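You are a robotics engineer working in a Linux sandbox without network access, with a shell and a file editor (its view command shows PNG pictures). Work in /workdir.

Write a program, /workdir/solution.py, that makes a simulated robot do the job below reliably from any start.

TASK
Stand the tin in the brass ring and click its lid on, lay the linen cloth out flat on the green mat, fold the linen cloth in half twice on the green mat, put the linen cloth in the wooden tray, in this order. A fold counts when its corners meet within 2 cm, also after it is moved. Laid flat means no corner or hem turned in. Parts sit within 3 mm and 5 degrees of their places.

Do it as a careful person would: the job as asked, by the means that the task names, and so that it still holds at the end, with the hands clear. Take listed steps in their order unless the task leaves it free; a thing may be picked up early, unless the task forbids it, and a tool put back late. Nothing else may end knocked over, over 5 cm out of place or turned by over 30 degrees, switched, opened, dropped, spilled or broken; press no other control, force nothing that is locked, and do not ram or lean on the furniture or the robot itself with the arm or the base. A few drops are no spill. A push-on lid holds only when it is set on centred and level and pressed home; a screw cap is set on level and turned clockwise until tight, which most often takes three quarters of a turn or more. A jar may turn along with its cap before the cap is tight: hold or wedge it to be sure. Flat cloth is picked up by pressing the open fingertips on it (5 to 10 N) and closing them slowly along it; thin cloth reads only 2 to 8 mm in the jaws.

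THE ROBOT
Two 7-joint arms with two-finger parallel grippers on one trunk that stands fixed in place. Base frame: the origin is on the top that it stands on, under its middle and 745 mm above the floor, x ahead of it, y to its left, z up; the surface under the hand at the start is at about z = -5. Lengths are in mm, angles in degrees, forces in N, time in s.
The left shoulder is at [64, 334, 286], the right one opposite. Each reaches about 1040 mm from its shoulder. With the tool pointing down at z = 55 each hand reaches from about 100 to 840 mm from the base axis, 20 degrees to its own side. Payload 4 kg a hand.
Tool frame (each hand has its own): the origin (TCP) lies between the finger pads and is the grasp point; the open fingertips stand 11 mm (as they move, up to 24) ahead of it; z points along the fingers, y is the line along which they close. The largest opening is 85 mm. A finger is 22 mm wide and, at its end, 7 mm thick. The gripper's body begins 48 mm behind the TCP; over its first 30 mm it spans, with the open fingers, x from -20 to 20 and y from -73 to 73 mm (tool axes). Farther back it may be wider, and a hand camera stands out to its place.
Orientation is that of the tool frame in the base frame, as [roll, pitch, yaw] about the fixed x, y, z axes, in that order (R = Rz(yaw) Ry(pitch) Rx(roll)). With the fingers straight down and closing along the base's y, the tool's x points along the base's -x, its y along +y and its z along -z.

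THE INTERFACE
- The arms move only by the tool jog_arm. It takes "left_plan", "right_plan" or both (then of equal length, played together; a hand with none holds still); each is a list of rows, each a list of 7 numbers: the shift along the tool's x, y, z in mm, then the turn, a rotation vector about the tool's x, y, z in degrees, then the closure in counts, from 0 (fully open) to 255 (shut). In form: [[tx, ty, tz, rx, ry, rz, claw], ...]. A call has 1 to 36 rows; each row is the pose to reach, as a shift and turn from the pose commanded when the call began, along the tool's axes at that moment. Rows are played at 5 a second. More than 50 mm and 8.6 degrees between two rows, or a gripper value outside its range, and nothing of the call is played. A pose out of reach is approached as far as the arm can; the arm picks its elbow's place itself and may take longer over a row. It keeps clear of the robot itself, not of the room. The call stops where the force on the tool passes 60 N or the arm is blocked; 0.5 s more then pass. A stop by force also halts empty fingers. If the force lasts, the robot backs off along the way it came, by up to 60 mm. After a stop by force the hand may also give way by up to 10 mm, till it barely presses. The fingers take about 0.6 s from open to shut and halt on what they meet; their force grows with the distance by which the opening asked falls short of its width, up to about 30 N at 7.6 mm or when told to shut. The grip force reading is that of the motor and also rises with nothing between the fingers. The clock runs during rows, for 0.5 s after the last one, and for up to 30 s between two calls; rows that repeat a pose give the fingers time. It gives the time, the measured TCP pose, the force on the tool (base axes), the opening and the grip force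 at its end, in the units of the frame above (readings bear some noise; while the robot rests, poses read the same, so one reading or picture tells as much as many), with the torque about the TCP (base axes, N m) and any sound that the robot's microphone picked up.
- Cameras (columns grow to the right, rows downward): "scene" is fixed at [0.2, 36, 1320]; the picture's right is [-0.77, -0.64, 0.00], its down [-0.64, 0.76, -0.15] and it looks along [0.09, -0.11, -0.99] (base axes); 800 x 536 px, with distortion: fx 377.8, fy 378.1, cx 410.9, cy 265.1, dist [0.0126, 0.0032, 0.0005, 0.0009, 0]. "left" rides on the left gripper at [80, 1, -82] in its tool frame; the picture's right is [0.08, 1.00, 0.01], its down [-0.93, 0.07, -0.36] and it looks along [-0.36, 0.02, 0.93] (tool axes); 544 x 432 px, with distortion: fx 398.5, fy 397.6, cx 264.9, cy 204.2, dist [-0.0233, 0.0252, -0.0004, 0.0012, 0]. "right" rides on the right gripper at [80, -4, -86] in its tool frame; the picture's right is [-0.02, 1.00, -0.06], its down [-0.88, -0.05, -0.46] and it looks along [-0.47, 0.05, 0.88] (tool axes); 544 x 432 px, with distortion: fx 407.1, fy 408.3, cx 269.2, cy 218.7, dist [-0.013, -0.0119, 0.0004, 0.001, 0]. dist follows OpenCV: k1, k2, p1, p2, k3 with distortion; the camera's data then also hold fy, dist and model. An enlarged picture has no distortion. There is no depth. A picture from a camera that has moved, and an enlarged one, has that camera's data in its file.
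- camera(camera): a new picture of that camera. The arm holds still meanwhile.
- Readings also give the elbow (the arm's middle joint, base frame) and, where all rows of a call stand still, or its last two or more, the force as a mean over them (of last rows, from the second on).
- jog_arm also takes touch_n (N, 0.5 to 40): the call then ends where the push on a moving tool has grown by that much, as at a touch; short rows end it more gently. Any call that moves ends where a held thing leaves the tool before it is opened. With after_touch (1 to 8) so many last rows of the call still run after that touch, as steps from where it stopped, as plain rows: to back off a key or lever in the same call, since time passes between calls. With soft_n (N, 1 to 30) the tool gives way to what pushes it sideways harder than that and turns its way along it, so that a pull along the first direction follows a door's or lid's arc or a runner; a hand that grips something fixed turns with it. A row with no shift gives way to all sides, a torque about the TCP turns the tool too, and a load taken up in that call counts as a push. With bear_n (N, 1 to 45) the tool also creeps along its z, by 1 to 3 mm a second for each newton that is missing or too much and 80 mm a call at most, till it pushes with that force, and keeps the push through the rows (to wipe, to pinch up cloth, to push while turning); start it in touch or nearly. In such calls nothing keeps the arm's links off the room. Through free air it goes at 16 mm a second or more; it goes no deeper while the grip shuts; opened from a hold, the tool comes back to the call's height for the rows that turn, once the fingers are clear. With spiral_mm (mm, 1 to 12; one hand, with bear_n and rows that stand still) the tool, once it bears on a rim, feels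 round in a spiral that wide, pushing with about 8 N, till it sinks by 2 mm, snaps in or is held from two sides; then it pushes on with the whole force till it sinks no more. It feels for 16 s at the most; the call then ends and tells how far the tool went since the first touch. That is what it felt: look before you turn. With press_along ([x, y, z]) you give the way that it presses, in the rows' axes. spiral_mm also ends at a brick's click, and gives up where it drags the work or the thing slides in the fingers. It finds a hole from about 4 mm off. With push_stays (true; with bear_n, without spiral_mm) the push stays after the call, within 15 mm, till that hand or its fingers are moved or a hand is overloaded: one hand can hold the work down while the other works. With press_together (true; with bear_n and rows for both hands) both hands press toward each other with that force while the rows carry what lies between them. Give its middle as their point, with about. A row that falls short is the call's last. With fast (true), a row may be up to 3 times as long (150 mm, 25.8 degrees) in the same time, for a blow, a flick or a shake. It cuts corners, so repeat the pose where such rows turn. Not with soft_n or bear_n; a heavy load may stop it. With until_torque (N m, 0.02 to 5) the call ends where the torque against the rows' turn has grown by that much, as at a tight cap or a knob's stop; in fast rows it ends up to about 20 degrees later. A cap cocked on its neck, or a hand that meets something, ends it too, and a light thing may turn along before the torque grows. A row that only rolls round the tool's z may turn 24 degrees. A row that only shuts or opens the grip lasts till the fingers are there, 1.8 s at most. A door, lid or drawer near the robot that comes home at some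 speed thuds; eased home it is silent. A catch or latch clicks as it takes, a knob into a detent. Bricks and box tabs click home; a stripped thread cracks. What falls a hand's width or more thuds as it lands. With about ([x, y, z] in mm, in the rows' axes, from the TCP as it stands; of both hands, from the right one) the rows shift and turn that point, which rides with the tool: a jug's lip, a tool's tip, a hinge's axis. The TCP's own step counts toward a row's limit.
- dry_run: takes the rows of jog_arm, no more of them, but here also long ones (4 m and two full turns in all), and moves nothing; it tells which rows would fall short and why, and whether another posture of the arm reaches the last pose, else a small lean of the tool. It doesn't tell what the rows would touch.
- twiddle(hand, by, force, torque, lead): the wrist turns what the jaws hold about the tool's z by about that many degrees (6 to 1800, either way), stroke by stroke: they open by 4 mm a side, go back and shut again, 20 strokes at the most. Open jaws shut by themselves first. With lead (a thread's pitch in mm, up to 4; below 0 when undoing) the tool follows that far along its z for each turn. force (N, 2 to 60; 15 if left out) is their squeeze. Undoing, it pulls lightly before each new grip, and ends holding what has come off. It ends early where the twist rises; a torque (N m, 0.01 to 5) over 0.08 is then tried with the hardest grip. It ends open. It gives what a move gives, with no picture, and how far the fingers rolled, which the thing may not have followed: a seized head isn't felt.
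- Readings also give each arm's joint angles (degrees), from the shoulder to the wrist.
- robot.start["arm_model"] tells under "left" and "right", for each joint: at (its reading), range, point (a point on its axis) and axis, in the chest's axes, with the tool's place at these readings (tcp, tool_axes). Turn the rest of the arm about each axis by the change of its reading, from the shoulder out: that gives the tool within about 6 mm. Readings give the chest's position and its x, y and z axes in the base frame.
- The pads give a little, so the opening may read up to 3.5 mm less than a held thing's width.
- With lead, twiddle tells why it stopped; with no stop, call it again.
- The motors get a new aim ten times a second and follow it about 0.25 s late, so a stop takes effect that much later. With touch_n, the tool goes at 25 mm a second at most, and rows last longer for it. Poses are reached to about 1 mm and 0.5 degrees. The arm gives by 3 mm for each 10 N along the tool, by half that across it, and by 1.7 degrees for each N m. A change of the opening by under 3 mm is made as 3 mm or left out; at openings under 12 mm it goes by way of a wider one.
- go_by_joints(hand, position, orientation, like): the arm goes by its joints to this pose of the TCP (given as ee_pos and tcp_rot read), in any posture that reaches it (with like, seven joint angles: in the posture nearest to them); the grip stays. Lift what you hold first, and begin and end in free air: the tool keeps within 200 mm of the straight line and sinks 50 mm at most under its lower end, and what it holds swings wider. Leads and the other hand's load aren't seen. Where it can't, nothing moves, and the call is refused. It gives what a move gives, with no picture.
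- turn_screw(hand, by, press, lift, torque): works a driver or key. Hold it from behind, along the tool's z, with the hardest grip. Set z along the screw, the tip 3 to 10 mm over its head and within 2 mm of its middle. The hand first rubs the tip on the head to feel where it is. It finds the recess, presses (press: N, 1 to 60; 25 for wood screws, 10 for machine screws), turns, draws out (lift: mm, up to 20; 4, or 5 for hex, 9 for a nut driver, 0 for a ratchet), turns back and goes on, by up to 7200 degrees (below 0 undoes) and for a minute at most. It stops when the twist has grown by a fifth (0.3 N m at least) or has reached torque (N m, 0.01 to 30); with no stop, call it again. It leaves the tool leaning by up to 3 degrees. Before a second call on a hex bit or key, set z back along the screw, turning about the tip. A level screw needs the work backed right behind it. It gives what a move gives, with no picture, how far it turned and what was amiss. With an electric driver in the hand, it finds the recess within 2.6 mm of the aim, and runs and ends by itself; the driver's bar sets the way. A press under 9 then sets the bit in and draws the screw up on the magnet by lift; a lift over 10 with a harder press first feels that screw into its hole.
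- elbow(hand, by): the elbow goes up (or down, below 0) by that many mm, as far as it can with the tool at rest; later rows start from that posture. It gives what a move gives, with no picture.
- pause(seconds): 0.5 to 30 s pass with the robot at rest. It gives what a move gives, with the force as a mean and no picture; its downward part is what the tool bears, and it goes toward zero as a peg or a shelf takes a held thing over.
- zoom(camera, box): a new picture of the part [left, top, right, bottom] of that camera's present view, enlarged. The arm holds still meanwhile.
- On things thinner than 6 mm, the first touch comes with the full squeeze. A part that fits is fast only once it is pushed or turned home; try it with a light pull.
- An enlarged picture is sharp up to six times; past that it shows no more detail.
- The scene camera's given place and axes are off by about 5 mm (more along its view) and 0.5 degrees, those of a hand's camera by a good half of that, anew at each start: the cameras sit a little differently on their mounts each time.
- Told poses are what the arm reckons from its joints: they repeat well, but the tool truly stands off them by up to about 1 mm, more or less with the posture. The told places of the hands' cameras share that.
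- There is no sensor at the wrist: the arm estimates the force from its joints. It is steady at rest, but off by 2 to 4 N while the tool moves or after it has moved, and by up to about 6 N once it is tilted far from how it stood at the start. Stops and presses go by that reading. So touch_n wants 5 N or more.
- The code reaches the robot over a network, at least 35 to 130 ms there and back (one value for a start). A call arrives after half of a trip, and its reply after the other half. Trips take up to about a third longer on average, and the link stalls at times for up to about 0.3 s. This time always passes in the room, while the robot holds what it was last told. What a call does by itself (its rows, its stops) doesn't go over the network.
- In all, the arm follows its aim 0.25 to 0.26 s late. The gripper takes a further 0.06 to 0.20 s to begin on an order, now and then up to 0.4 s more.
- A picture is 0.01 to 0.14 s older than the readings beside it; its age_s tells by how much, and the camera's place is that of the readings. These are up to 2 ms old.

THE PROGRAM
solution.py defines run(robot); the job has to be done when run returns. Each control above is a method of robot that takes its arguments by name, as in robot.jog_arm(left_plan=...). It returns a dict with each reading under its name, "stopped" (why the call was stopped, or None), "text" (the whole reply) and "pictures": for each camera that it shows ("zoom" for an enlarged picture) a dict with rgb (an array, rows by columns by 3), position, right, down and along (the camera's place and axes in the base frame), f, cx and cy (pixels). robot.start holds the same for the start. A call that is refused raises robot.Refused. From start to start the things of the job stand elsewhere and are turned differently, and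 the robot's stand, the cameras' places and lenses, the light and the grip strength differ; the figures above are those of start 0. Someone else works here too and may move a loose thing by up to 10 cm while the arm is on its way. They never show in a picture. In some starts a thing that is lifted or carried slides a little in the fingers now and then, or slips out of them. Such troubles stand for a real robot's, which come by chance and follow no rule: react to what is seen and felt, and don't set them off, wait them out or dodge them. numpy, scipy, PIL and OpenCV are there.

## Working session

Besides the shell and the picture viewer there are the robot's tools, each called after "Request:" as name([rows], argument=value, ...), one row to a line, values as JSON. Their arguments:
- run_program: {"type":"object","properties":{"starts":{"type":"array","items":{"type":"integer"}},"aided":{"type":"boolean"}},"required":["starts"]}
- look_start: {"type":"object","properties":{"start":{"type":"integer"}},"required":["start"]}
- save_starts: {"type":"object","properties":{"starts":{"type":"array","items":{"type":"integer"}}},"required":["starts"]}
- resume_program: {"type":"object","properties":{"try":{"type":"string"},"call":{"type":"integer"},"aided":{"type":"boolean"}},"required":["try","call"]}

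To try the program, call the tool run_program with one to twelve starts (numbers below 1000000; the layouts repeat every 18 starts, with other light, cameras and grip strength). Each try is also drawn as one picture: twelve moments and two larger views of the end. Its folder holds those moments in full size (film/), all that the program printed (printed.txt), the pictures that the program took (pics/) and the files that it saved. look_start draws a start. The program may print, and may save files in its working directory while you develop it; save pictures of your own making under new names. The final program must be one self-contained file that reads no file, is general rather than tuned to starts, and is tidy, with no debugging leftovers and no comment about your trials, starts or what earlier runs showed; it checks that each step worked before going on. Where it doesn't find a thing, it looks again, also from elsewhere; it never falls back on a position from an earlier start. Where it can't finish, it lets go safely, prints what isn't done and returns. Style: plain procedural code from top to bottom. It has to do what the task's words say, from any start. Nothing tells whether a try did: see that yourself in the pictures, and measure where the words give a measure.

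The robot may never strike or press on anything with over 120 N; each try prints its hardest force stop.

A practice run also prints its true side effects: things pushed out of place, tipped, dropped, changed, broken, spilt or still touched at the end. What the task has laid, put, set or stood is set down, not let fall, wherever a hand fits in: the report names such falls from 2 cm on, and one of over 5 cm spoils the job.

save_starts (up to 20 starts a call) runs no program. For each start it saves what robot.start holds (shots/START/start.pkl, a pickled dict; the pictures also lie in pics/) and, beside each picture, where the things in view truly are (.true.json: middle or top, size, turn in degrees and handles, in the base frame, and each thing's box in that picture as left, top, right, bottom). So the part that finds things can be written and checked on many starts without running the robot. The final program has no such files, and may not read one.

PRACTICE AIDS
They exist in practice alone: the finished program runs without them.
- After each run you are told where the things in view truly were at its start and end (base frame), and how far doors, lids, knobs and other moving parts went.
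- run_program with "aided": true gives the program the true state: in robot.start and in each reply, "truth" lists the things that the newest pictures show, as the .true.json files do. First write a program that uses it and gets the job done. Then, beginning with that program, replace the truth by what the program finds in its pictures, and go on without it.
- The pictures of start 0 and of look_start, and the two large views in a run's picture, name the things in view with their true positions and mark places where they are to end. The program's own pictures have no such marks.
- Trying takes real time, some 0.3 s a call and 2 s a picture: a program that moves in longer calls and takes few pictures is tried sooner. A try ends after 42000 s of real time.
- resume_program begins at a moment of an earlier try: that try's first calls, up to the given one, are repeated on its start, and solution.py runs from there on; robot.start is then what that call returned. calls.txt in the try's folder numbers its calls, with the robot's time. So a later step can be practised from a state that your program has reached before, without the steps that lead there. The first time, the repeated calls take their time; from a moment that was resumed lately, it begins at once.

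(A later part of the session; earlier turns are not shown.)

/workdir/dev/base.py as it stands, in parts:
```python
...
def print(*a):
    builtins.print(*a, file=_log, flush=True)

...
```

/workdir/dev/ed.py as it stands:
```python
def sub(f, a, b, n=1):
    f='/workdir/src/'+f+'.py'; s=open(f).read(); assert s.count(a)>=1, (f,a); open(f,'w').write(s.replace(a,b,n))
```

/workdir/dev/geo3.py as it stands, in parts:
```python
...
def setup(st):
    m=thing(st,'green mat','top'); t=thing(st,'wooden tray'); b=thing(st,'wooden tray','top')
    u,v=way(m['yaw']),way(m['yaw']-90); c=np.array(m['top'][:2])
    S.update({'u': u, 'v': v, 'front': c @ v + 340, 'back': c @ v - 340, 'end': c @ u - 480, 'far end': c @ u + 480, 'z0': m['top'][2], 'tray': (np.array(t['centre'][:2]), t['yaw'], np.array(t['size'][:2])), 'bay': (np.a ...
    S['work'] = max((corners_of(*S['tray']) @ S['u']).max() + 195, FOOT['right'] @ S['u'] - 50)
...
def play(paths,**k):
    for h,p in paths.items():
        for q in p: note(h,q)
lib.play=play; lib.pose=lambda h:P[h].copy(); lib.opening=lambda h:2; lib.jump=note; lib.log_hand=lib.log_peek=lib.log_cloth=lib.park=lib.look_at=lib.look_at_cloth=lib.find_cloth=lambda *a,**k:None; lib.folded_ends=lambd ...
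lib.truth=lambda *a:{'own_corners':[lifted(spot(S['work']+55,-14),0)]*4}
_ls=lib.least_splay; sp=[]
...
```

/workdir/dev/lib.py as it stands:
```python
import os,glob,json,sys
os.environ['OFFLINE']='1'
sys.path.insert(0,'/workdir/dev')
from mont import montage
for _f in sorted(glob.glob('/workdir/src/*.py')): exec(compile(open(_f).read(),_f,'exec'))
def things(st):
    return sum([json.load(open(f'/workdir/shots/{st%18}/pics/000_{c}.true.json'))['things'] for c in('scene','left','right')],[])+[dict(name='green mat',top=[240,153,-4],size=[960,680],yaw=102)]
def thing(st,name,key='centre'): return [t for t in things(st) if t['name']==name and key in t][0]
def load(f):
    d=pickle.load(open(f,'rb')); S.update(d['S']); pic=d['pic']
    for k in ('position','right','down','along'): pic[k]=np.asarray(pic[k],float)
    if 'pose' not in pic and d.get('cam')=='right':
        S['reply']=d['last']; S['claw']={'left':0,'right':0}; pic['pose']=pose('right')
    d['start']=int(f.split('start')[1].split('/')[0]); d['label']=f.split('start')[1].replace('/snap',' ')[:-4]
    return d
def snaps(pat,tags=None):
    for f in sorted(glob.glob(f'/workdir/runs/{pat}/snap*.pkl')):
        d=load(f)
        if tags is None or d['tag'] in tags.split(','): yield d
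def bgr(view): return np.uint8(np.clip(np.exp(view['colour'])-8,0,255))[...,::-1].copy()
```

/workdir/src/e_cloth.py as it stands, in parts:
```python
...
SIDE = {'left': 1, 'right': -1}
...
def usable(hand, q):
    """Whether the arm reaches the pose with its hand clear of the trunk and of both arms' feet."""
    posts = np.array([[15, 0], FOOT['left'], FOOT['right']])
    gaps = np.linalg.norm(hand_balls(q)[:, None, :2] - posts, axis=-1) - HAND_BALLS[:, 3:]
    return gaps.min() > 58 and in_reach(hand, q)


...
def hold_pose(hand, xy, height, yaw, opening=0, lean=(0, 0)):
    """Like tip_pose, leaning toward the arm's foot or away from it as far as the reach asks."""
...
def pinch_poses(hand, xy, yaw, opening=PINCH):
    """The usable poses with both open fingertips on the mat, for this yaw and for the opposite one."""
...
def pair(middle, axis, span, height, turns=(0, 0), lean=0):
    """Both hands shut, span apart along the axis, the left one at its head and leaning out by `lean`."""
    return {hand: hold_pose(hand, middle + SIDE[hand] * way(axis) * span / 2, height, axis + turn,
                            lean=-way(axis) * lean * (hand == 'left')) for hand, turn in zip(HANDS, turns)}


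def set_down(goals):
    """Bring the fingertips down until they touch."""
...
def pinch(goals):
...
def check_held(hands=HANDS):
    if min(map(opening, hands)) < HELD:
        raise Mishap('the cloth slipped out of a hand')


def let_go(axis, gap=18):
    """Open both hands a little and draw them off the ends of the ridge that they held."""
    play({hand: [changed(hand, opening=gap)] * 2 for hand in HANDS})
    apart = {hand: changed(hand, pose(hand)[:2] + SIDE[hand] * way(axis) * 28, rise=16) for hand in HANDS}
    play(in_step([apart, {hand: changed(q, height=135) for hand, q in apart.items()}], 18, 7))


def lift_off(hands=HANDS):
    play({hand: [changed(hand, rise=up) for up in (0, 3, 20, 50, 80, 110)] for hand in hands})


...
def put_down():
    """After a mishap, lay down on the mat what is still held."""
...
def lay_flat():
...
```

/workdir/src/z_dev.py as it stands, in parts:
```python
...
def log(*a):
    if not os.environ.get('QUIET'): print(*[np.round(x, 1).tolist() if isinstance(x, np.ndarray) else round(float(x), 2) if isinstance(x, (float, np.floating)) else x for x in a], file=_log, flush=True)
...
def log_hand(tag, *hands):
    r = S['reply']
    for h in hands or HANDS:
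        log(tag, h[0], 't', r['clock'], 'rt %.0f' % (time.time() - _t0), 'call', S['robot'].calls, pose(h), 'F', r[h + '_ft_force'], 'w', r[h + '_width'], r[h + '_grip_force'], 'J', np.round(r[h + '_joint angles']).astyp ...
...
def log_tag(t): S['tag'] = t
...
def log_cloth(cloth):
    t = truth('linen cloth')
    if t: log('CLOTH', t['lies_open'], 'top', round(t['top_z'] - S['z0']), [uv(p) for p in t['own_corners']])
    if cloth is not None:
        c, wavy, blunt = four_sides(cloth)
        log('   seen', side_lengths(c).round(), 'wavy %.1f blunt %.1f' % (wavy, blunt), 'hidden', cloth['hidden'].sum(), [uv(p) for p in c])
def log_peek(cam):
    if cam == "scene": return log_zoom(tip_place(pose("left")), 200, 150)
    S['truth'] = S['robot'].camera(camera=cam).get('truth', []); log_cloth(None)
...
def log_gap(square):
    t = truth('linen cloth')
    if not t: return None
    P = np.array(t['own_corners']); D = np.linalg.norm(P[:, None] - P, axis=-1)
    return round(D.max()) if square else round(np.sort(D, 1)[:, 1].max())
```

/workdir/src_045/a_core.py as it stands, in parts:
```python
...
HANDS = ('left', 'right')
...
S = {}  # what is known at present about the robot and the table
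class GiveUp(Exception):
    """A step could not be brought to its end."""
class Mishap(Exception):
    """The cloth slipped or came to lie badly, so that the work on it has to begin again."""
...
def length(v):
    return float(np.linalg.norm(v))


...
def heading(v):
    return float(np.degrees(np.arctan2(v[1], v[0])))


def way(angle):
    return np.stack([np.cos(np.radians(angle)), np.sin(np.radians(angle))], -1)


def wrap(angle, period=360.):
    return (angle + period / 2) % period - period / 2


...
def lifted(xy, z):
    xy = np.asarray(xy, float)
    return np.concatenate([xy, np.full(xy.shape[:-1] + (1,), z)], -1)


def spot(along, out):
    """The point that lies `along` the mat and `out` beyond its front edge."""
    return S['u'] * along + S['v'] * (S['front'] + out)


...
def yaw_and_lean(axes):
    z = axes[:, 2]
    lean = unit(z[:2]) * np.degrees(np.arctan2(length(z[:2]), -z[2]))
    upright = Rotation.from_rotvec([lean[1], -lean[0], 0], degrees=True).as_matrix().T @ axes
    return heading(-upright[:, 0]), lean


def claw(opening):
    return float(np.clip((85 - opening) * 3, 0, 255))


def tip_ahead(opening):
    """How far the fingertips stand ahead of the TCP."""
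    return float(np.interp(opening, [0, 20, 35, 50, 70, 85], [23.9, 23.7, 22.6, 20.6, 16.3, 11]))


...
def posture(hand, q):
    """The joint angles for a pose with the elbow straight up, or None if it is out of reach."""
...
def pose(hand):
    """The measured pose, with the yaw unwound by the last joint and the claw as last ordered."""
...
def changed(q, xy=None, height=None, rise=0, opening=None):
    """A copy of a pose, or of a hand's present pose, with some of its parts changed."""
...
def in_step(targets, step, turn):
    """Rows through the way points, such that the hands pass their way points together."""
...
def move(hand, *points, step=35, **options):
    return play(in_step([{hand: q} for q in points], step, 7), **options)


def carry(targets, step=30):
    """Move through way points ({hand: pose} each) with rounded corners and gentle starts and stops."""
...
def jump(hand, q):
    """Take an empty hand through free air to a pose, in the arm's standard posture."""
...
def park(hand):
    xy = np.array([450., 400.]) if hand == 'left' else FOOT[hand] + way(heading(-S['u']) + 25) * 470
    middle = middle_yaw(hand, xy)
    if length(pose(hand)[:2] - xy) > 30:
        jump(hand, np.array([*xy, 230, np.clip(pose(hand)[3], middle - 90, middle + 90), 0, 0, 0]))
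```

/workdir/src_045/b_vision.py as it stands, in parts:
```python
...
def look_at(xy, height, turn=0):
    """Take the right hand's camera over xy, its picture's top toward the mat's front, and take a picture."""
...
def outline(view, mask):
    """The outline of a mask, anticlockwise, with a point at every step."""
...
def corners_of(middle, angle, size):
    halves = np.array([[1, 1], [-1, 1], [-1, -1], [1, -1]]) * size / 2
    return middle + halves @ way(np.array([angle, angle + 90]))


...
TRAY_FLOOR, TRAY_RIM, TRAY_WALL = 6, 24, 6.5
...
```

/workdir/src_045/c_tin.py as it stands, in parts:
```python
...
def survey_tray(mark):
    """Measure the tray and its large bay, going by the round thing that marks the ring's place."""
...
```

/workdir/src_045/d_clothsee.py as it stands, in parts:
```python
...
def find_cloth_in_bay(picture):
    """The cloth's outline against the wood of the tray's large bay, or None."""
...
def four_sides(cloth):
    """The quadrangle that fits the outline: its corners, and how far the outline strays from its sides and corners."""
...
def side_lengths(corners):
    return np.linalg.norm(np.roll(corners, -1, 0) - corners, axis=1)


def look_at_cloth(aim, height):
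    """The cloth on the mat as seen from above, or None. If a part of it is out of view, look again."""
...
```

View /workdir/out/m1.png

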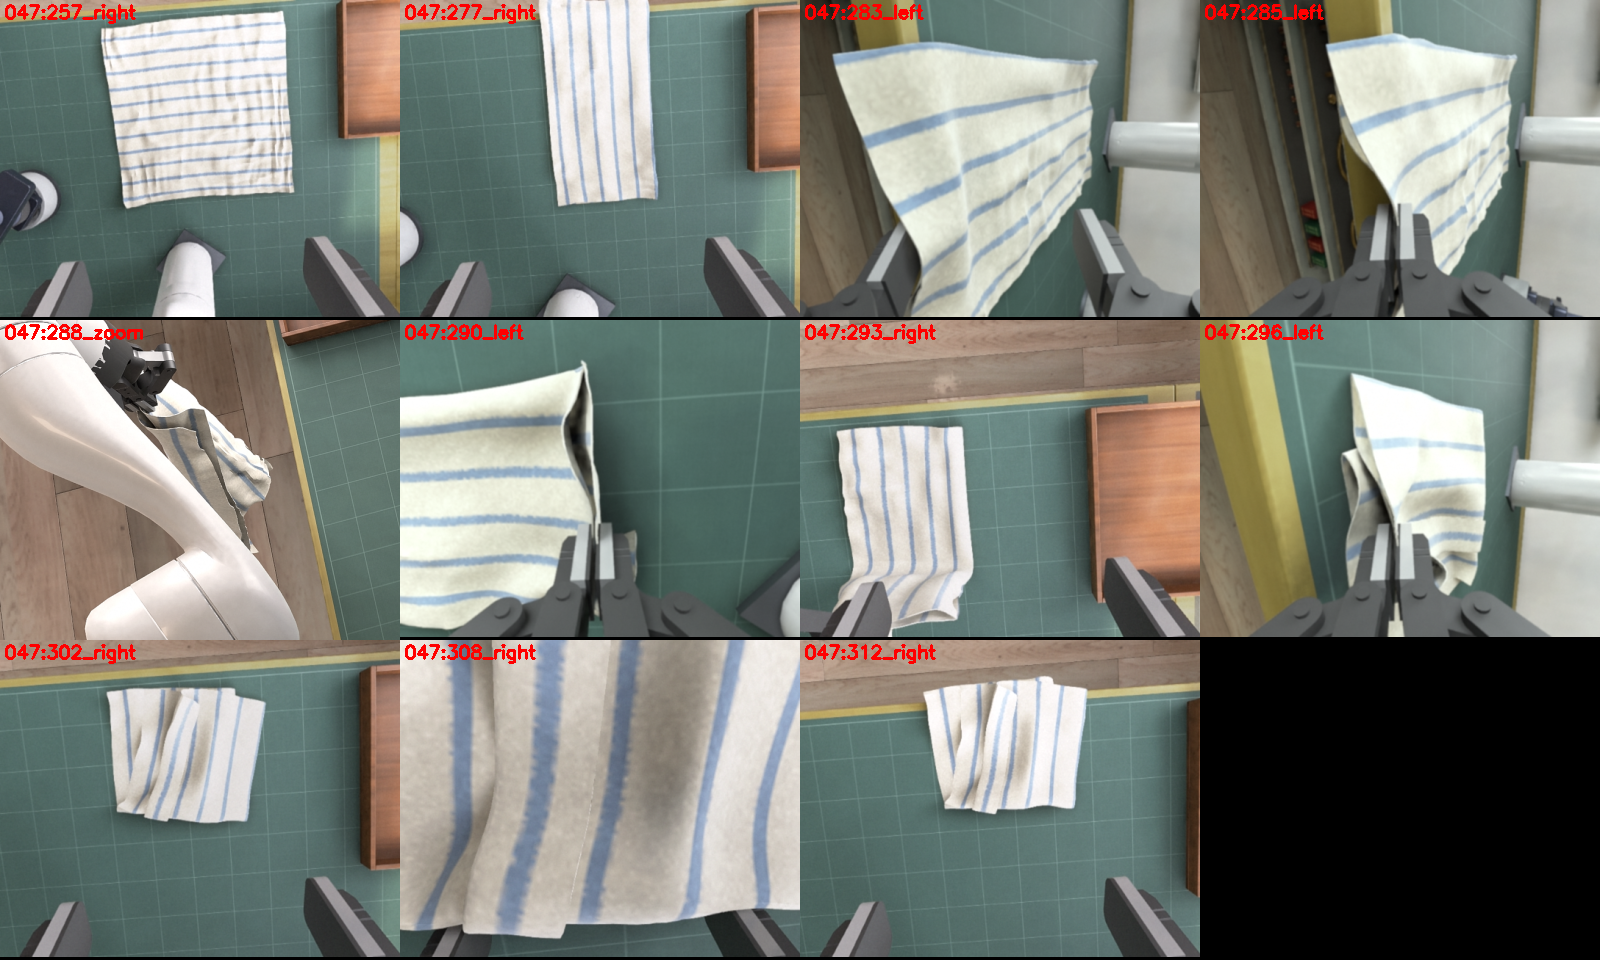

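```bash
cd /workdir; cat > src/f_fold.py <<'E'
# ---------------------------------------------------------------- folding the cloth and putting it away

OVERHANG = 20  # how far an end of the cloth is put over the table's edge, to be taken there by its faces
INSET = 15  # how far from the corners of that end the hands take it


def finger_pose(xy, height, yaw, opening, tilt, splay):
    """The pose with the front fingertip at xy. Tilt points the fingers to the rear, splay points them to the tray."""
    q = np.array([0, 0, 0, yaw, 0, 0, claw(opening)], float)
    pads = Rotation.from_euler('ZX', [yaw, tilt], degrees=True)
    axes = (pads * Rotation.from_euler('Y', splay, degrees=True)).as_matrix() @ np.diag([-1., 1., -1.])
    turned, q[4:6] = yaw_and_lean(axes)
    q[3] += wrap(turned - yaw)
    q[:3] = (lifted(xy, S['z0'] + height) + pads.apply([0, opening / 2, 11 * np.sin(np.radians(splay))])
             - axes[:, 2] * tip_ahead(opening))
    return q


def near_enough(hand, *poses):
    return all((joints := posture(hand, q)) is not None and joints[3] > 26 for q in poses)


def play_rows(rows):
    if play({hand: [row[hand] for row in rows] for hand in HANDS}):
        raise Mishap('a move with the cloth was stopped')


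def ends_of(corners):
    """The rear and the front corners, the left one first in each pair."""
    order = corners[np.argsort(corners @ S['v'])]
    return [two[np.argsort(-two @ S['u'])] for two in (order[:2], order[2:])]


def folded_ends(cloth, square):
    """The ends of the folded cloth. Layers that do not cover each other show in the size of its outline."""
    if cloth is None:
        raise Mishap('the folded cloth was not found')
    corners, wavy, blunt = four_sides(cloth)
    rear, front = ends_of(corners)
    sizes = side_lengths(corners) if square else np.array([length(left - right) for left, right in (rear, front)])
    excess = sizes - S['side'] / 2
    log('NOTE', 'excess', excess.round(), 'wavy %.0f blunt %.0f' % (wavy, blunt), 'gap', log_gap(square))
    if excess.min() < -29 or excess.max() > (34 if square else 31) or wavy > 30 or blunt > 32:
        raise Mishap('the folded cloth\'s corners do not meet')
    return rear, front


def scoop_poses(hand, along, overhang, tilt, splay):
    """The poses by which the front finger gets under an overhanging end, those that shut the jaws, and where they do."""
    def at(out, height, opening=wide_open(tilt)):
        return finger_pose(spot(along, S['table edge'] + out), height, heading(S['u']), opening, tilt, splay)

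    cos, sin = way(tilt)
    deep = min(wide_open(tilt) * sin - 8, 32)
    under = max(overhang - deep * sin / cos - 2, 4)
    pin, level = np.interp(tilt, [15, 30, 55], [overhang - 30, overhang - 26, 4]), np.interp(tilt, [30, 55], [4, 0])
    pinning = max(under - pin, 0) / cos
    around = [at(overhang + 12 - 60 * cos, 110), at(overhang + 12, 25), at(overhang + 12, -deep / 2), at(overhang + 8, -deep),
              at(under + 1, -deep), at(under, -deep / 2), at(under, level - pinning * sin)]
    shutting = [at(pin + min(w, pinning) * cos, level - min(w, pinning) * sin, w)
                for w in (*np.linspace(wide_open(tilt), 29, 7), 25, 21, 17, 13, 0, 0)]
    return around, shutting, pin


def wide_open(tilt):
    return 85 if tilt < 45 else 70


def edge_tilt(hand, along, overhang, splay):
    """The flattest tilt with which the hand can work at the table's edge."""
    for tilt in range(60, 14, -1):
        around, shutting, _ = scoop_poses(hand, along, overhang, tilt, splay)
        if near_enough(hand, *around, shutting[-1]):
            break
    return tilt


def take_at_edge(front, overhangs, splays):
    """Take all layers of the overhanging end near its two corners. Returns where each hand holds it, and its tilt."""
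    places = {hand: corner @ S['u'] - SIDE[hand] * INSET for hand, corner in zip(HANDS, front)}
    tilts = {hand: edge_tilt(hand, places[hand], overhangs[hand], splays[hand]) for hand in HANDS}
    plans = {hand: scoop_poses(hand, places[hand], overhangs[hand], tilts[hand], splays[hand]) for hand in HANDS}
    around, shutting = ([dict(zip(HANDS, both)) for both in zip(plans['left'][k], plans['right'][k])] for k in (0, 1))
    log('tilts', tilts, splays)
    jump('right', around[0]['right'])
    jump('left', changed(around[0]['left'], around[0]['left'][:2] + S['u'] * 30))
    if play(in_step(around, 15, 7)):
        raise Mishap('the way round the table\'s edge was blocked')
    log_hand('under'); log_peek('right'); log_peek('left')
    play_rows(shutting)
    log_hand('taken'); log_peek('right'); log_peek('left')
    check_held()
    return {hand: spot(places[hand], S['table edge'] + plans[hand][2]) for hand in HANDS}, tilts


def fold_once(corners):
    """Lift the cloth by the middles of two opposite hems and lay it across the mat, one end over the table's edge."""
    middles = (corners + np.roll(corners, -1, 0)) / 2
    left, right = middles[np.argmax(middles @ S['u']) - np.array([0, 2])]
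    middle, axis, span = (left + right) / 2, heading(left - right), length(left - right) - 26
    axis, across, turns = heading(S['u']) + wrap(axis - heading(S['u'])), heading(S['u']) - 90, (0, 180)
    goals = {hand: q for hand, turn in zip(HANDS, turns)
             for q in pinch_poses(hand, middle + SIDE[hand] * way(axis) * span / 2, axis) if abs(q[3] - axis - turn) < 1}
    if len(goals) < 2:
        raise Mishap('the middles of the hems are out of reach')
    pinch(goals)
    half = S['side'] / 2
    rest = spot(S['work'] - 84, S['table edge'] + OVERHANG - half + 2)
    air = rest + S['u'] * 215 + S['v'] * 25

    def at(xy, angle, height):
        return pair(xy, angle, span - 2, height, turns)

    carry([at(middle, axis, 30), at(middle, axis, half + 15)], 25)
    check_held()
    carry([at(middle + (air - middle) * t, axis + (across - axis) * t, half + 15) for t in np.linspace(0, 1, 9)], 25)
    carry([at(rest + (air - rest) * t, across, height) for t, height in ((.86, half - 25), (.23, 25), (.12, 8), (0, 6))], 18)
    check_held()
    log_hand('laid')
    let_go(across)
    log('FOLD1')
    return folded_ends(look_at_cloth(rest + S['u'] * 65 - S['v'] * 10, 480), square=False)


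def fold_again(rear, front):
    """Take both layers of the overhanging end by its corners and lay it on the other end."""
    half, square, splays = S['side'] / 2, heading(S['u']), {'left': 14, 'right': 0}
    if np.abs(rear @ S['v'] + 2 * half - 6 - S['front'] - S['table edge'] - OVERHANG).max() > 13:
        raise Mishap('the end of the cloth does not lie at the table\'s edge')
    held, tilts = take_at_edge(front, dict.fromkeys(HANDS, OVERHANG), splays)
    turn = wrap(heading(front.mean(0) - rear.mean(0)) + 90 - square)
    goal = {hand: corner - way(square + turn) * SIDE[hand] * INSET
            + way(square + turn - 90) * ((spot(0, S['table edge'] + OVERHANG) - held[hand]) @ S['v'] + 4)
            for hand, corner in zip(HANDS, rear)}

    def one(hand, t, height, opening, last_tilt):
        return finger_pose(held[hand] + (goal[hand] - held[hand]) * t, height, square + turn * t, opening,
                           np.interp(t, [0, .6], [tilts[hand], last_tilt]), splays[hand])

    last = {hand: next((tilt for tilt in range(0, 24, 2) if usable(hand, one(hand, 1, 9, 34, tilt))), 24) for hand in HANDS}

    def at(t, height, opening=0):
        return {hand: one(hand, t, height, opening, last[hand]) for hand in HANDS}

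    carry([at(.03, 30), at(.2, .55 * half), at(.42, .8 * half), at(.6, .8 * half), at(.97, 30), at(1, 20), at(1, 9)], 16)
    log_hand('over'); log_peek('right'); log_peek('left')
    check_held()
    play({hand: [at(1, 9, w)[hand] for w in (13, 20, 27, 34, 34)] for hand in HANDS})
    lift_off()
    log('FOLD2', last)
    return folded_ends(look_at_cloth(rear.mean(0) + S['v'] * half / 2, 380), square=True)


def push_to_edge(rear, front):
    """Push the folded cloth by its closed side through a quarter turn, until its open side overhangs the table."""
    middle, width = (rear + front).mean(0) / 2, length((rear + front)[0] - (rear + front)[1]) / 2
    first = heading(S['u']) + wrap(heading(front[1] - rear[1]) + 90 - heading(S['u']))
    last, radius = heading(S['u']) - 92, 125

    def behind(xy, angle, gap=0, height=0):
        fence = xy - way(angle) * (width / 2 + 6 + gap) + way(angle + 90) * 20
        return hold_pose('left', fence, height, angle, 85)

    pivot = middle + way(first - 90) * radius
    goal = pivot + way(last + 90) * radius
    goal = goal + S['v'] * ((spot(0, S['table edge'] + OVERHANG + 5 - width / 2) - goal) @ S['v'])
    park('right')
    set_down({'left': behind(middle, first, 22)})
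    level = pose('left')[2] - behind(middle, first, 22)[2] + 1.2
    path = [behind(pivot + way(angle + 90) * radius, angle, 0, level) for angle in np.linspace(first, last, 25)]
    if move('left', behind(middle, first, 22, level), *path, behind(goal, last, 0, level), step=9):
        raise Mishap('the folded cloth could not be pushed')
    log_hand('pushed %.1f' % level, 'left'); log_peek('left')
    move('left', behind(goal, last, 12, level + 2), behind(goal, last, 15, 50), step=15)
    return folded_ends(look_at_cloth(goal - S['v'] * 20, 380), square=False)


def put_in_tray(rear, front):
    """Take the folded cloth by its open side, all four corners in one hand, and draw it in over the tray's rear rim."""
    half, square = S['side'] / 2, heading(S['u'])
    overhangs = dict(zip(HANDS, rear @ S['v'] + half - 3 - S['front'] - S['table edge']))
    log('overhangs', overhangs)
    if any(abs(overhang - OVERHANG - 3) > 12 for overhang in overhangs.values()):
        raise Mishap('the folded cloth does not lie at the table\'s edge')
    bay, angle, size = S['bay']
    angle = square + wrap(angle - square)
    ahead, rim = way(angle - 90), -size[1] / 2 - TRAY_WALL
    lines = {hand: bay + way(angle) * SIDE[hand] * (length(front[0] - front[1]) / 2 - INSET) for hand in HANDS}
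    splays = {}
    for hand in ('right', 'left'):
        splays[hand] = next((splay for splay in range(splays.get('right', -14) + 14, 60) if near_enough(hand, *(
            finger_pose(lines[hand] + ahead * out, height, angle, 0, 0, splay)
            for out, height in ((rim - 22, half + 20), (half / 2, 45))))), 60)
    held, tilts = take_at_edge(front, overhangs, splays)
    flaps = {hand: (spot(0, S['table edge'] + overhangs[hand]) - held[hand]) @ S['v'] for hand in HANDS}

    def lifting(t, height):
        return {hand: finger_pose(held[hand] - (S['v'] * 70 + S['u'] * 70 * t) * t, height - flaps[hand], square, 0,
                                  tilts[hand] * (1 - t), splays[hand]) for hand in HANDS}

    def laying(out, height, bent=0, opening=0):
        return {hand: finger_pose(lines[hand] + ahead * (out + opening - bent * flaps[hand]), height - (1 - bent) * flaps[hand],
                                  angle, opening, 0, splays[hand]) for hand in HANDS}

    carry([lifting(.15, 55), lifting(.55, half - 10), lifting(1, half + 35)], 18)
    check_held()
    log_hand('hung'); log_peek('scene')
    carry([laying(rim - 22, half + 40)], 20)
    carry([laying(rim - 22, half + 12), laying(rim + 15, half), laying(half / 2 - 30, 45, 1), laying(half / 2, 25, 1),
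           laying(half / 2, TRAY_FLOOR + 6, 1)], 16)
    log_hand('in tray'); log_peek('left')
    check_held()
    play({hand: [laying(half / 2, TRAY_FLOOR + up, 1, w)[hand] for up, w in ((6, 13), (6, 22), (6, 22), (12, 22), (40, 22))]
          for hand in HANDS})
    play(in_step([{hand: changed(hand, pose(hand)[:2] + S['u'] * 45 - S['v'] * 30, rise=90) for hand in HANDS}], 25, 7))
    park('left')
    log('TRAY'); log_tag('bay')
    cloth = find_cloth_in_bay(look_at(bay, 360))
    log_cloth(cloth)
    folded_ends(cloth, square=True)
    if cloth['hidden'].mean() > .2:
        raise Mishap('the cloth lies on the tray\'s rim')


def fold_flat(corners):
    ends = push_to_edge(*fold_again(*fold_once(corners)))
    survey_tray('lid on the tin')
    put_in_tray(*ends)


def fold_and_put_away():
    for _ in range(1):
        try:
            return fold_flat(lay_flat())
        except Mishap as mishap:
            log('MISHAP', mishap)
            put_down()
    raise GiveUp('the cloth could not be folded and put away neatly')


E
cd dev; python3 - <<'E'
s=open('geo3.py').read()
s=s[:s.index("lib.truth=")]+'''lib.look_at_cloth=lambda xy,h:xy; lib.folded_ends=lambda xy,square:xy
_t=lib.take_at_edge; sp=[]
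def tk(f,o,s): r=_t(f,o,s); sp.append((list(r[1].values()),list(s.values()))); return r
lib.take_at_edge=tk
for st in range(18):
    setup(st); bad.clear(); sp.clear(); J.clear()
    stage[0]='f1'; fold_once(corners_of(spot(S['work'],-172),heading(S['u']),np.array([335,335])))
    a=S['work']-100; E=lambda o:np.array([spot(a+168,o),spot(a,o)])
    stage[0]='f2'; fold_again(E(-300),E(-4)); n=len(J)
    stage[0]='pu'; g=push_to_edge(E(-304),E(-134)); m=len(J); a=g@S['u']-84
    stage[0]='tr'; put_in_tray(E(-131),E(-4))
    print(st,'tilts,splays',sp,{k:(len(v),v[len(v)//2]) for k,v in bad.items()})
    if len(sys.argv)>1:
        for part in (J[:n],J[n:m],J[m:]): print('    ',[j[[3,4,5,6]].round().astype(int).tolist() for j in part[::max(len(part)//7,1)]])
'''
open('geo3.py','w').write(s)
from ed import sub
sub('z_dev',"return round(D.max()) if square else","return round(D.max()) if square or t['lies_open'] < .35 else")
E
python3 geo3.py
```

```text
0 tilts,splays [([60, 24], [14, 0]), ([60, 26], [0, 22])] {}
1 tilts,splays [([60, 29], [14, 0]), ([60, 29], [0, 14])] {('f1', 'r'): (2, ([-84, -316, 40], [142, 0, 15, 17]))}
2 tilts,splays [([60, 27], [14, 0]), ([60, 27], [0, 14])] {}
3 tilts,splays [([60, 15], [14, 0]), ([60, 15], [5, 19])] {('f1', 'l'): (2, ([154, -172, -13], [137, 0, 8, -18])), ('f2', 'r'): (7, ([-85, 13, -1], None)), ('tr', 'r'): (1, ([40, 16, 0], [17, 5, 98, -91]))}
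4 tilts,splays [([60, 32], [14, 0]), ([60, 34], [0, 34])] {('f1', 'r'): (2, ([-84, -316, 40], [143, 0, 14, 33]))}
5 tilts,splays [([60, 39], [14, 0]), ([60, 41], [0, 37])] {('f1', 'r'): (1, ([-84, -316, 23], [143, 1, 15, 37])), ('tr', 'l'): (10, ([87, -66, 186], [132, 65, 1, -66]))}
6 tilts,splays [([60, 19], [14, 0]), ([60, 21], [16, 30])] {('tr', 'l'): (10, ([127, -41, 167], [145, -66, 24, 84]))}
7 tilts,splays [([60, 35], [14, 0]), ([60, 35], [0, 17])] {('f1', 'r'): (2, ([-84, -316, 41], [142, 1, 20, 23]))}
8 tilts,splays [([60, 43], [14, 0]), ([60, 44], [0, 30])] {('f1', 'r'): (2, ([-84, -316, 41], [142, 2, 25, 32])), ('f2', 'r'): (1, ([-85, 12, 38], [34, 6, 113, -81])), ('pu', 'l'): (2, ([-128, -239, 90], [17, 0, 91, -11])), ('tr', 'r'): (2, ([40, 15, 38], [34, -1, 114, -92]))}
9 tilts,splays [([60, 33], [14, 0]), ([60, 34], [0, 29])] {('f1', 'r'): (2, ([-84, -316, 40], [142, 0, 19, 27])), ('pu', 'l'): (3, ([-128, -239, 90], [13, 0, 93, -5]))}
10 tilts,splays [([60, 50], [14, 0]), ([60, 48], [0, 22])] {('f1', 'r'): (2, ([-84, -316, 42], [143, 1, 31, 15])), ('f2', 'r'): (31, ([-85, 17, -19], [28, 3, 117, -86])), ('tr', 'r'): (23, ([40, 22, 24], [30, -6, 118, -97]))}
11 tilts,splays [([60, 33], [14, 0]), ([60, 35], [0, 27])] {('f1', 'r'): (1, ([-84, -316, 22], [143, 1, 11, 32]))}
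12 tilts,splays [([60, 45], [14, 0]), ([60, 47], [0, 25])] {('f1', 'r'): (7, ([27, -275, 80], [143, -4, 31, 9])), ('f2', 'r'): (8, ([-85, 19, 37], [30, 7, 116, -80])), ('tr', 'r'): (21, ([40, 22, 24], [29, 0, 118, -91]))}
13 tilts,splays [([60, 45], [14, 0]), ([60, 45], [0, 23])] {('f1', 'r'): (2, ([-84, -316, 42], [143, 1, 27, 27])), ('f2', 'r'): (25, ([-85, 19, 10], [27, 5, 117, -83])), ('tr', 'r'): (20, ([40, 21, 37], [28, -3, 118, -94]))}
14 tilts,splays [([60, 37], [14, 0]), ([60, 40], [0, 38])] {('f1', 'r'): (1, ([-84, -316, 23], [142, 1, 15, 36])), ('tr', 'l'): (11, ([73, -74, 186], [130, -128, 0, 129]))}
15 tilts,splays [([60, 21], [14, 0]), ([60, 23], [1, 20])] {}
16 tilts,splays [([60, 37], [14, 0]), ([60, 39], [1, 54])] {('f1', 'r'): (2, ([-84, -316, 40], [142, 1, 18, 36])), ('pu', 'l'): (2, ([-128, -239, 90], [15, 0, 90, -10])), ('tr', 'l'): (30, ([19, -95, 184], [132, -173, 30, 177]))}
17 tilts,splays [([32, 15], [14, 0]), ([42, 15], [0, 19])] {('f1', 'l'): (5, ([-84, 47, 75], [11, 0, 93, 137])), ('f2', 'r'): (5, ([-85, 12, 0], [14, -3, 100, -102])), ('tr', 'r'): (33, ([40, -9, -3], None))}
```

```bash
cd /workdir; ls; wc -l src/*.py; cat src/f_fold.py
```

```text
dev
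out
pics
runs
shots
solution.py
src
src_026
src_045
start0
  251 src/a_core.py
  258 src/b_vision.py
  257 src/c_tin.py
  149 src/d_clothsee.py
  396 src/e_cloth.py
  240 src/f_fold.py
   23 src/y_run.py
   69 src/z_dev.py
 1643 total
# ---------------------------------------------------------------- folding the cloth and putting it away

OVERHANG = 20  # how far an end of the cloth is put over the table's edge, to be taken there by its faces
INSET = 15  # how far from the corners of that end the hands take it


def finger_pose(xy, height, yaw, opening, tilt, splay):
    """The pose with the front fingertip at xy. Tilt points the fingers to the rear, splay points them to the tray."""
    q = np.array([0, 0, 0, yaw, 0, 0, claw(opening)], float)
    pads = Rotation.from_euler('ZX', [yaw, tilt], degrees=True)
    axes = (pads * Rotation.from_euler('Y', splay, degrees=True)).as_matrix() @ np.diag([-1., 1., -1.])
    turned, q[4:6] = yaw_and_lean(axes)
    q[3] += wrap(turned - yaw)
    q[:3] = (lifted(xy, S['z0'] + height) + pads.apply([0, opening / 2, 11 * np.sin(np.radians(splay))])
             - axes[:, 2] * tip_ahead(opening))
    return q


def near_enough(hand, *poses):
    return all((joints := posture(hand, q)) is not None and joints[3] > 26 for q in poses)


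def play_rows(rows):
    if play({hand: [row[hand] for row in rows] for hand in HANDS}):
        raise Mishap('a move with the cloth was stopped')


def ends_of(corners):
    """The rear and the front corners, the left one first in each pair."""
    order = corners[np.argsort(corners @ S['v'])]
    return [two[np.argsort(-two @ S['u'])] for two in (order[:2], order[2:])]


def folded_ends(cloth, square):
    """The ends of the folded cloth. Layers that do not cover each other show in the size of its outline."""
    if cloth is None:
        raise Mishap('the folded cloth was not found')
    corners, wavy, blunt = four_sides(cloth)
    rear, front = ends_of(corners)
    sizes = side_lengths(corners) if square else np.array([length(left - right) for left, right in (rear, front)])
    excess = sizes - S['side'] / 2
    log('NOTE', 'excess', excess.round(), 'wavy %.0f blunt %.0f' % (wavy, blunt), 'gap', log_gap(square))
    if excess.min() < -29 or excess.max() > (34 if square else 31) or wavy > 30 or blunt > 32:
        raise Mishap('the folded cloth\'s corners do not meet')
    return rear, front


def scoop_poses(hand, along, overhang, tilt, splay):
    """The poses by which the front finger gets under an overhanging end, those that shut the jaws, and where they do."""
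    def at(out, height, opening=wide_open(tilt)):
        return finger_pose(spot(along, S['table edge'] + out), height, heading(S['u']), opening, tilt, splay)

    cos, sin = way(tilt)
    deep = min(wide_open(tilt) * sin - 8, 32)
    under = max(overhang - deep * sin / cos - 2, 4)
    pin, level = np.interp(tilt, [15, 30, 55], [overhang - 30, overhang - 26, 4]), np.interp(tilt, [30, 55], [4, 0])
    pinning = max(under - pin, 0) / cos
    around = [at(overhang + 12 - 60 * cos, 110), at(overhang + 12, 25), at(overhang + 12, -deep / 2), at(overhang + 8, -deep),
              at(under + 1, -deep), at(under, -deep / 2), at(under, level - pinning * sin)]
    shutting = [at(pin + min(w, pinning) * cos, level - min(w, pinning) * sin, w)
                for w in (*np.linspace(wide_open(tilt), 29, 7), 25, 21, 17, 13, 0, 0)]
    return around, shutting, pin


def wide_open(tilt):
    return 85 if tilt < 45 else 70


def edge_tilt(hand, along, overhang, splay):
    """The flattest tilt with which the hand can work at the table's edge."""
    for tilt in range(60, 14, -1):
        around, shutting, _ = scoop_poses(hand, along, overhang, tilt, splay)
        if near_enough(hand, *around, shutting[-1]):
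            break
    return tilt


def take_at_edge(front, overhangs, splays):
    """Take all layers of the overhanging end near its two corners. Returns where each hand holds it, and its tilt."""
    places = {hand: corner @ S['u'] - SIDE[hand] * INSET for hand, corner in zip(HANDS, front)}
    tilts = {hand: edge_tilt(hand, places[hand], overhangs[hand], splays[hand]) for hand in HANDS}
    plans = {hand: scoop_poses(hand, places[hand], overhangs[hand], tilts[hand], splays[hand]) for hand in HANDS}
    around, shutting = ([dict(zip(HANDS, both)) for both in zip(plans['left'][k], plans['right'][k])] for k in (0, 1))
    log('tilts', tilts, splays)
    jump('right', around[0]['right'])
    jump('left', changed(around[0]['left'], around[0]['left'][:2] + S['u'] * 30))
    if play(in_step(around, 15, 7)):
        raise Mishap('the way round the table\'s edge was blocked')
    log_hand('under'); log_peek('right'); log_peek('left')
    play_rows(shutting)
    log_hand('taken'); log_peek('right'); log_peek('left')
    check_held()
    return {hand: spot(places[hand], S['table edge'] + plans[hand][2]) for hand in HANDS}, tilts


def fold_once(corners):
    """Lift the cloth by the middles of two opposite hems and lay it across the mat, one end over the table's edge."""
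    middles = (corners + np.roll(corners, -1, 0)) / 2
    left, right = middles[np.argmax(middles @ S['u']) - np.array([0, 2])]
    middle, axis, span = (left + right) / 2, heading(left - right), length(left - right) - 26
    axis, across, turns = heading(S['u']) + wrap(axis - heading(S['u'])), heading(S['u']) - 90, (0, 180)
    goals = {hand: q for hand, turn in zip(HANDS, turns)
             for q in pinch_poses(hand, middle + SIDE[hand] * way(axis) * span / 2, axis) if abs(q[3] - axis - turn) < 1}
    if len(goals) < 2:
        raise Mishap('the middles of the hems are out of reach')
    pinch(goals)
    half = S['side'] / 2
    rest = spot(S['work'] - 84, S['table edge'] + OVERHANG - half + 2)
    air = rest + S['u'] * 215 + S['v'] * 25

    def at(xy, angle, height):
        return pair(xy, angle, span - 2, height, turns)

    carry([at(middle, axis, 30), at(middle, axis, half + 15)], 25)
    check_held()
    carry([at(middle + (air - middle) * t, axis + (across - axis) * t, half + 15) for t in np.linspace(0, 1, 9)], 25)
    carry([at(rest + (air - rest) * t, across, height) for t, height in ((.86, half - 25), (.23, 25), (.12, 8), (0, 6))], 18)
    check_held()
    log_hand('laid')
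    let_go(across)
    log('FOLD1')
    return folded_ends(look_at_cloth(rest + S['u'] * 65 - S['v'] * 10, 480), square=False)


def fold_again(rear, front):
    """Take both layers of the overhanging end by its corners and lay it on the other end."""
    half, square, splays = S['side'] / 2, heading(S['u']), {'left': 14, 'right': 0}
    if np.abs(rear @ S['v'] + 2 * half - 6 - S['front'] - S['table edge'] - OVERHANG).max() > 13:
        raise Mishap('the end of the cloth does not lie at the table\'s edge')
    held, tilts = take_at_edge(front, dict.fromkeys(HANDS, OVERHANG), splays)
    turn = wrap(heading(front.mean(0) - rear.mean(0)) + 90 - square)
    goal = {hand: corner - way(square + turn) * SIDE[hand] * INSET
            + way(square + turn - 90) * ((spot(0, S['table edge'] + OVERHANG) - held[hand]) @ S['v'] + 4)
            for hand, corner in zip(HANDS, rear)}

    def one(hand, t, height, opening, last_tilt):
        return finger_pose(held[hand] + (goal[hand] - held[hand]) * t, height, square + turn * t, opening,
                           np.interp(t, [0, .6], [tilts[hand], last_tilt]), splays[hand])

    last = {hand: next((tilt for tilt in range(0, 24, 2) if usable(hand, one(hand, 1, 9, 34, tilt))), 24) for hand in HANDS}

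    def at(t, height, opening=0):
        return {hand: one(hand, t, height, opening, last[hand]) for hand in HANDS}

    carry([at(.03, 30), at(.2, .55 * half), at(.42, .8 * half), at(.6, .8 * half), at(.97, 30), at(1, 20), at(1, 9)], 16)
    log_hand('over'); log_peek('right'); log_peek('left')
    check_held()
    play({hand: [at(1, 9, w)[hand] for w in (13, 20, 27, 34, 34)] for hand in HANDS})
    lift_off()
    log('FOLD2', last)
    return folded_ends(look_at_cloth(rear.mean(0) + S['v'] * half / 2, 380), square=True)


def push_to_edge(rear, front):
    """Push the folded cloth by its closed side through a quarter turn, until its open side overhangs the table."""
    middle, width = (rear + front).mean(0) / 2, length((rear + front)[0] - (rear + front)[1]) / 2
    first = heading(S['u']) + wrap(heading(front[1] - rear[1]) + 90 - heading(S['u']))
    last, radius = heading(S['u']) - 92, 125

    def behind(xy, angle, gap=0, height=0):
        fence = xy - way(angle) * (width / 2 + 6 + gap) + way(angle + 90) * 20
        return hold_pose('left', fence, height, angle, 85)

    pivot = middle + way(first - 90) * radius
    goal = pivot + way(last + 90) * radius
    goal = goal + S['v'] * ((spot(0, S['table edge'] + OVERHANG + 5 - width / 2) - goal) @ S['v'])
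    park('right')
    set_down({'left': behind(middle, first, 22)})
    level = pose('left')[2] - behind(middle, first, 22)[2] + 1.2
    path = [behind(pivot + way(angle + 90) * radius, angle, 0, level) for angle in np.linspace(first, last, 25)]
    if move('left', behind(middle, first, 22, level), *path, behind(goal, last, 0, level), step=9):
        raise Mishap('the folded cloth could not be pushed')
    log_hand('pushed %.1f' % level, 'left'); log_peek('left')
    move('left', behind(goal, last, 12, level + 2), behind(goal, last, 15, 50), step=15)
    return folded_ends(look_at_cloth(goal - S['v'] * 20, 380), square=False)


def put_in_tray(rear, front):
    """Take the folded cloth by its open side, all four corners in one hand, and draw it in over the tray's rear rim."""
    half, square = S['side'] / 2, heading(S['u'])
    overhangs = dict(zip(HANDS, rear @ S['v'] + half - 3 - S['front'] - S['table edge']))
    log('overhangs', overhangs)
    if any(abs(overhang - OVERHANG - 3) > 12 for overhang in overhangs.values()):
        raise Mishap('the folded cloth does not lie at the table\'s edge')
    bay, angle, size = S['bay']
    angle = square + wrap(angle - square)
    ahead, rim = way(angle - 90), -size[1] / 2 - TRAY_WALL
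    lines = {hand: bay + way(angle) * SIDE[hand] * (length(front[0] - front[1]) / 2 - INSET) for hand in HANDS}
    splays = {}
    for hand in ('right', 'left'):
        splays[hand] = next((splay for splay in range(splays.get('right', -14) + 14, 60) if near_enough(hand, *(
            finger_pose(lines[hand] + ahead * out, height, angle, 0, 0, splay)
            for out, height in ((rim - 22, half + 20), (half / 2, 45))))), 60)
    held, tilts = take_at_edge(front, overhangs, splays)
    flaps = {hand: (spot(0, S['table edge'] + overhangs[hand]) - held[hand]) @ S['v'] for hand in HANDS}

    def lifting(t, height):
        return {hand: finger_pose(held[hand] - (S['v'] * 70 + S['u'] * 70 * t) * t, height - flaps[hand], square, 0,
                                  tilts[hand] * (1 - t), splays[hand]) for hand in HANDS}

    def laying(out, height, bent=0, opening=0):
        return {hand: finger_pose(lines[hand] + ahead * (out + opening - bent * flaps[hand]), height - (1 - bent) * flaps[hand],
                                  angle, opening, 0, splays[hand]) for hand in HANDS}

    carry([lifting(.15, 55), lifting(.55, half - 10), lifting(1, half + 35)], 18)
    check_held()
    log_hand('hung'); log_peek('scene')
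    carry([laying(rim - 22, half + 40)], 20)
    carry([laying(rim - 22, half + 12), laying(rim + 15, half), laying(half / 2 - 30, 45, 1), laying(half / 2, 25, 1),
           laying(half / 2, TRAY_FLOOR + 6, 1)], 16)
    log_hand('in tray'); log_peek('left')
    check_held()
    play({hand: [laying(half / 2, TRAY_FLOOR + up, 1, w)[hand] for up, w in ((6, 13), (6, 22), (6, 22), (12, 22), (40, 22))]
          for hand in HANDS})
    play(in_step([{hand: changed(hand, pose(hand)[:2] + S['u'] * 45 - S['v'] * 30, rise=90) for hand in HANDS}], 25, 7))
    park('left')
    log('TRAY'); log_tag('bay')
    cloth = find_cloth_in_bay(look_at(bay, 360))
    log_cloth(cloth)
    folded_ends(cloth, square=True)
    if cloth['hidden'].mean() > .2:
        raise Mishap('the cloth lies on the tray\'s rim')


def fold_flat(corners):
    ends = push_to_edge(*fold_again(*fold_once(corners)))
    survey_tray('lid on the tin')
    put_in_tray(*ends)


def fold_and_put_away():
    for _ in range(1):
        try:
            return fold_flat(lay_flat())
        except Mishap as mishap:
            log('MISHAP', mishap)
            put_down()
    raise GiveUp('the cloth could not be folded and put away neatly')
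```

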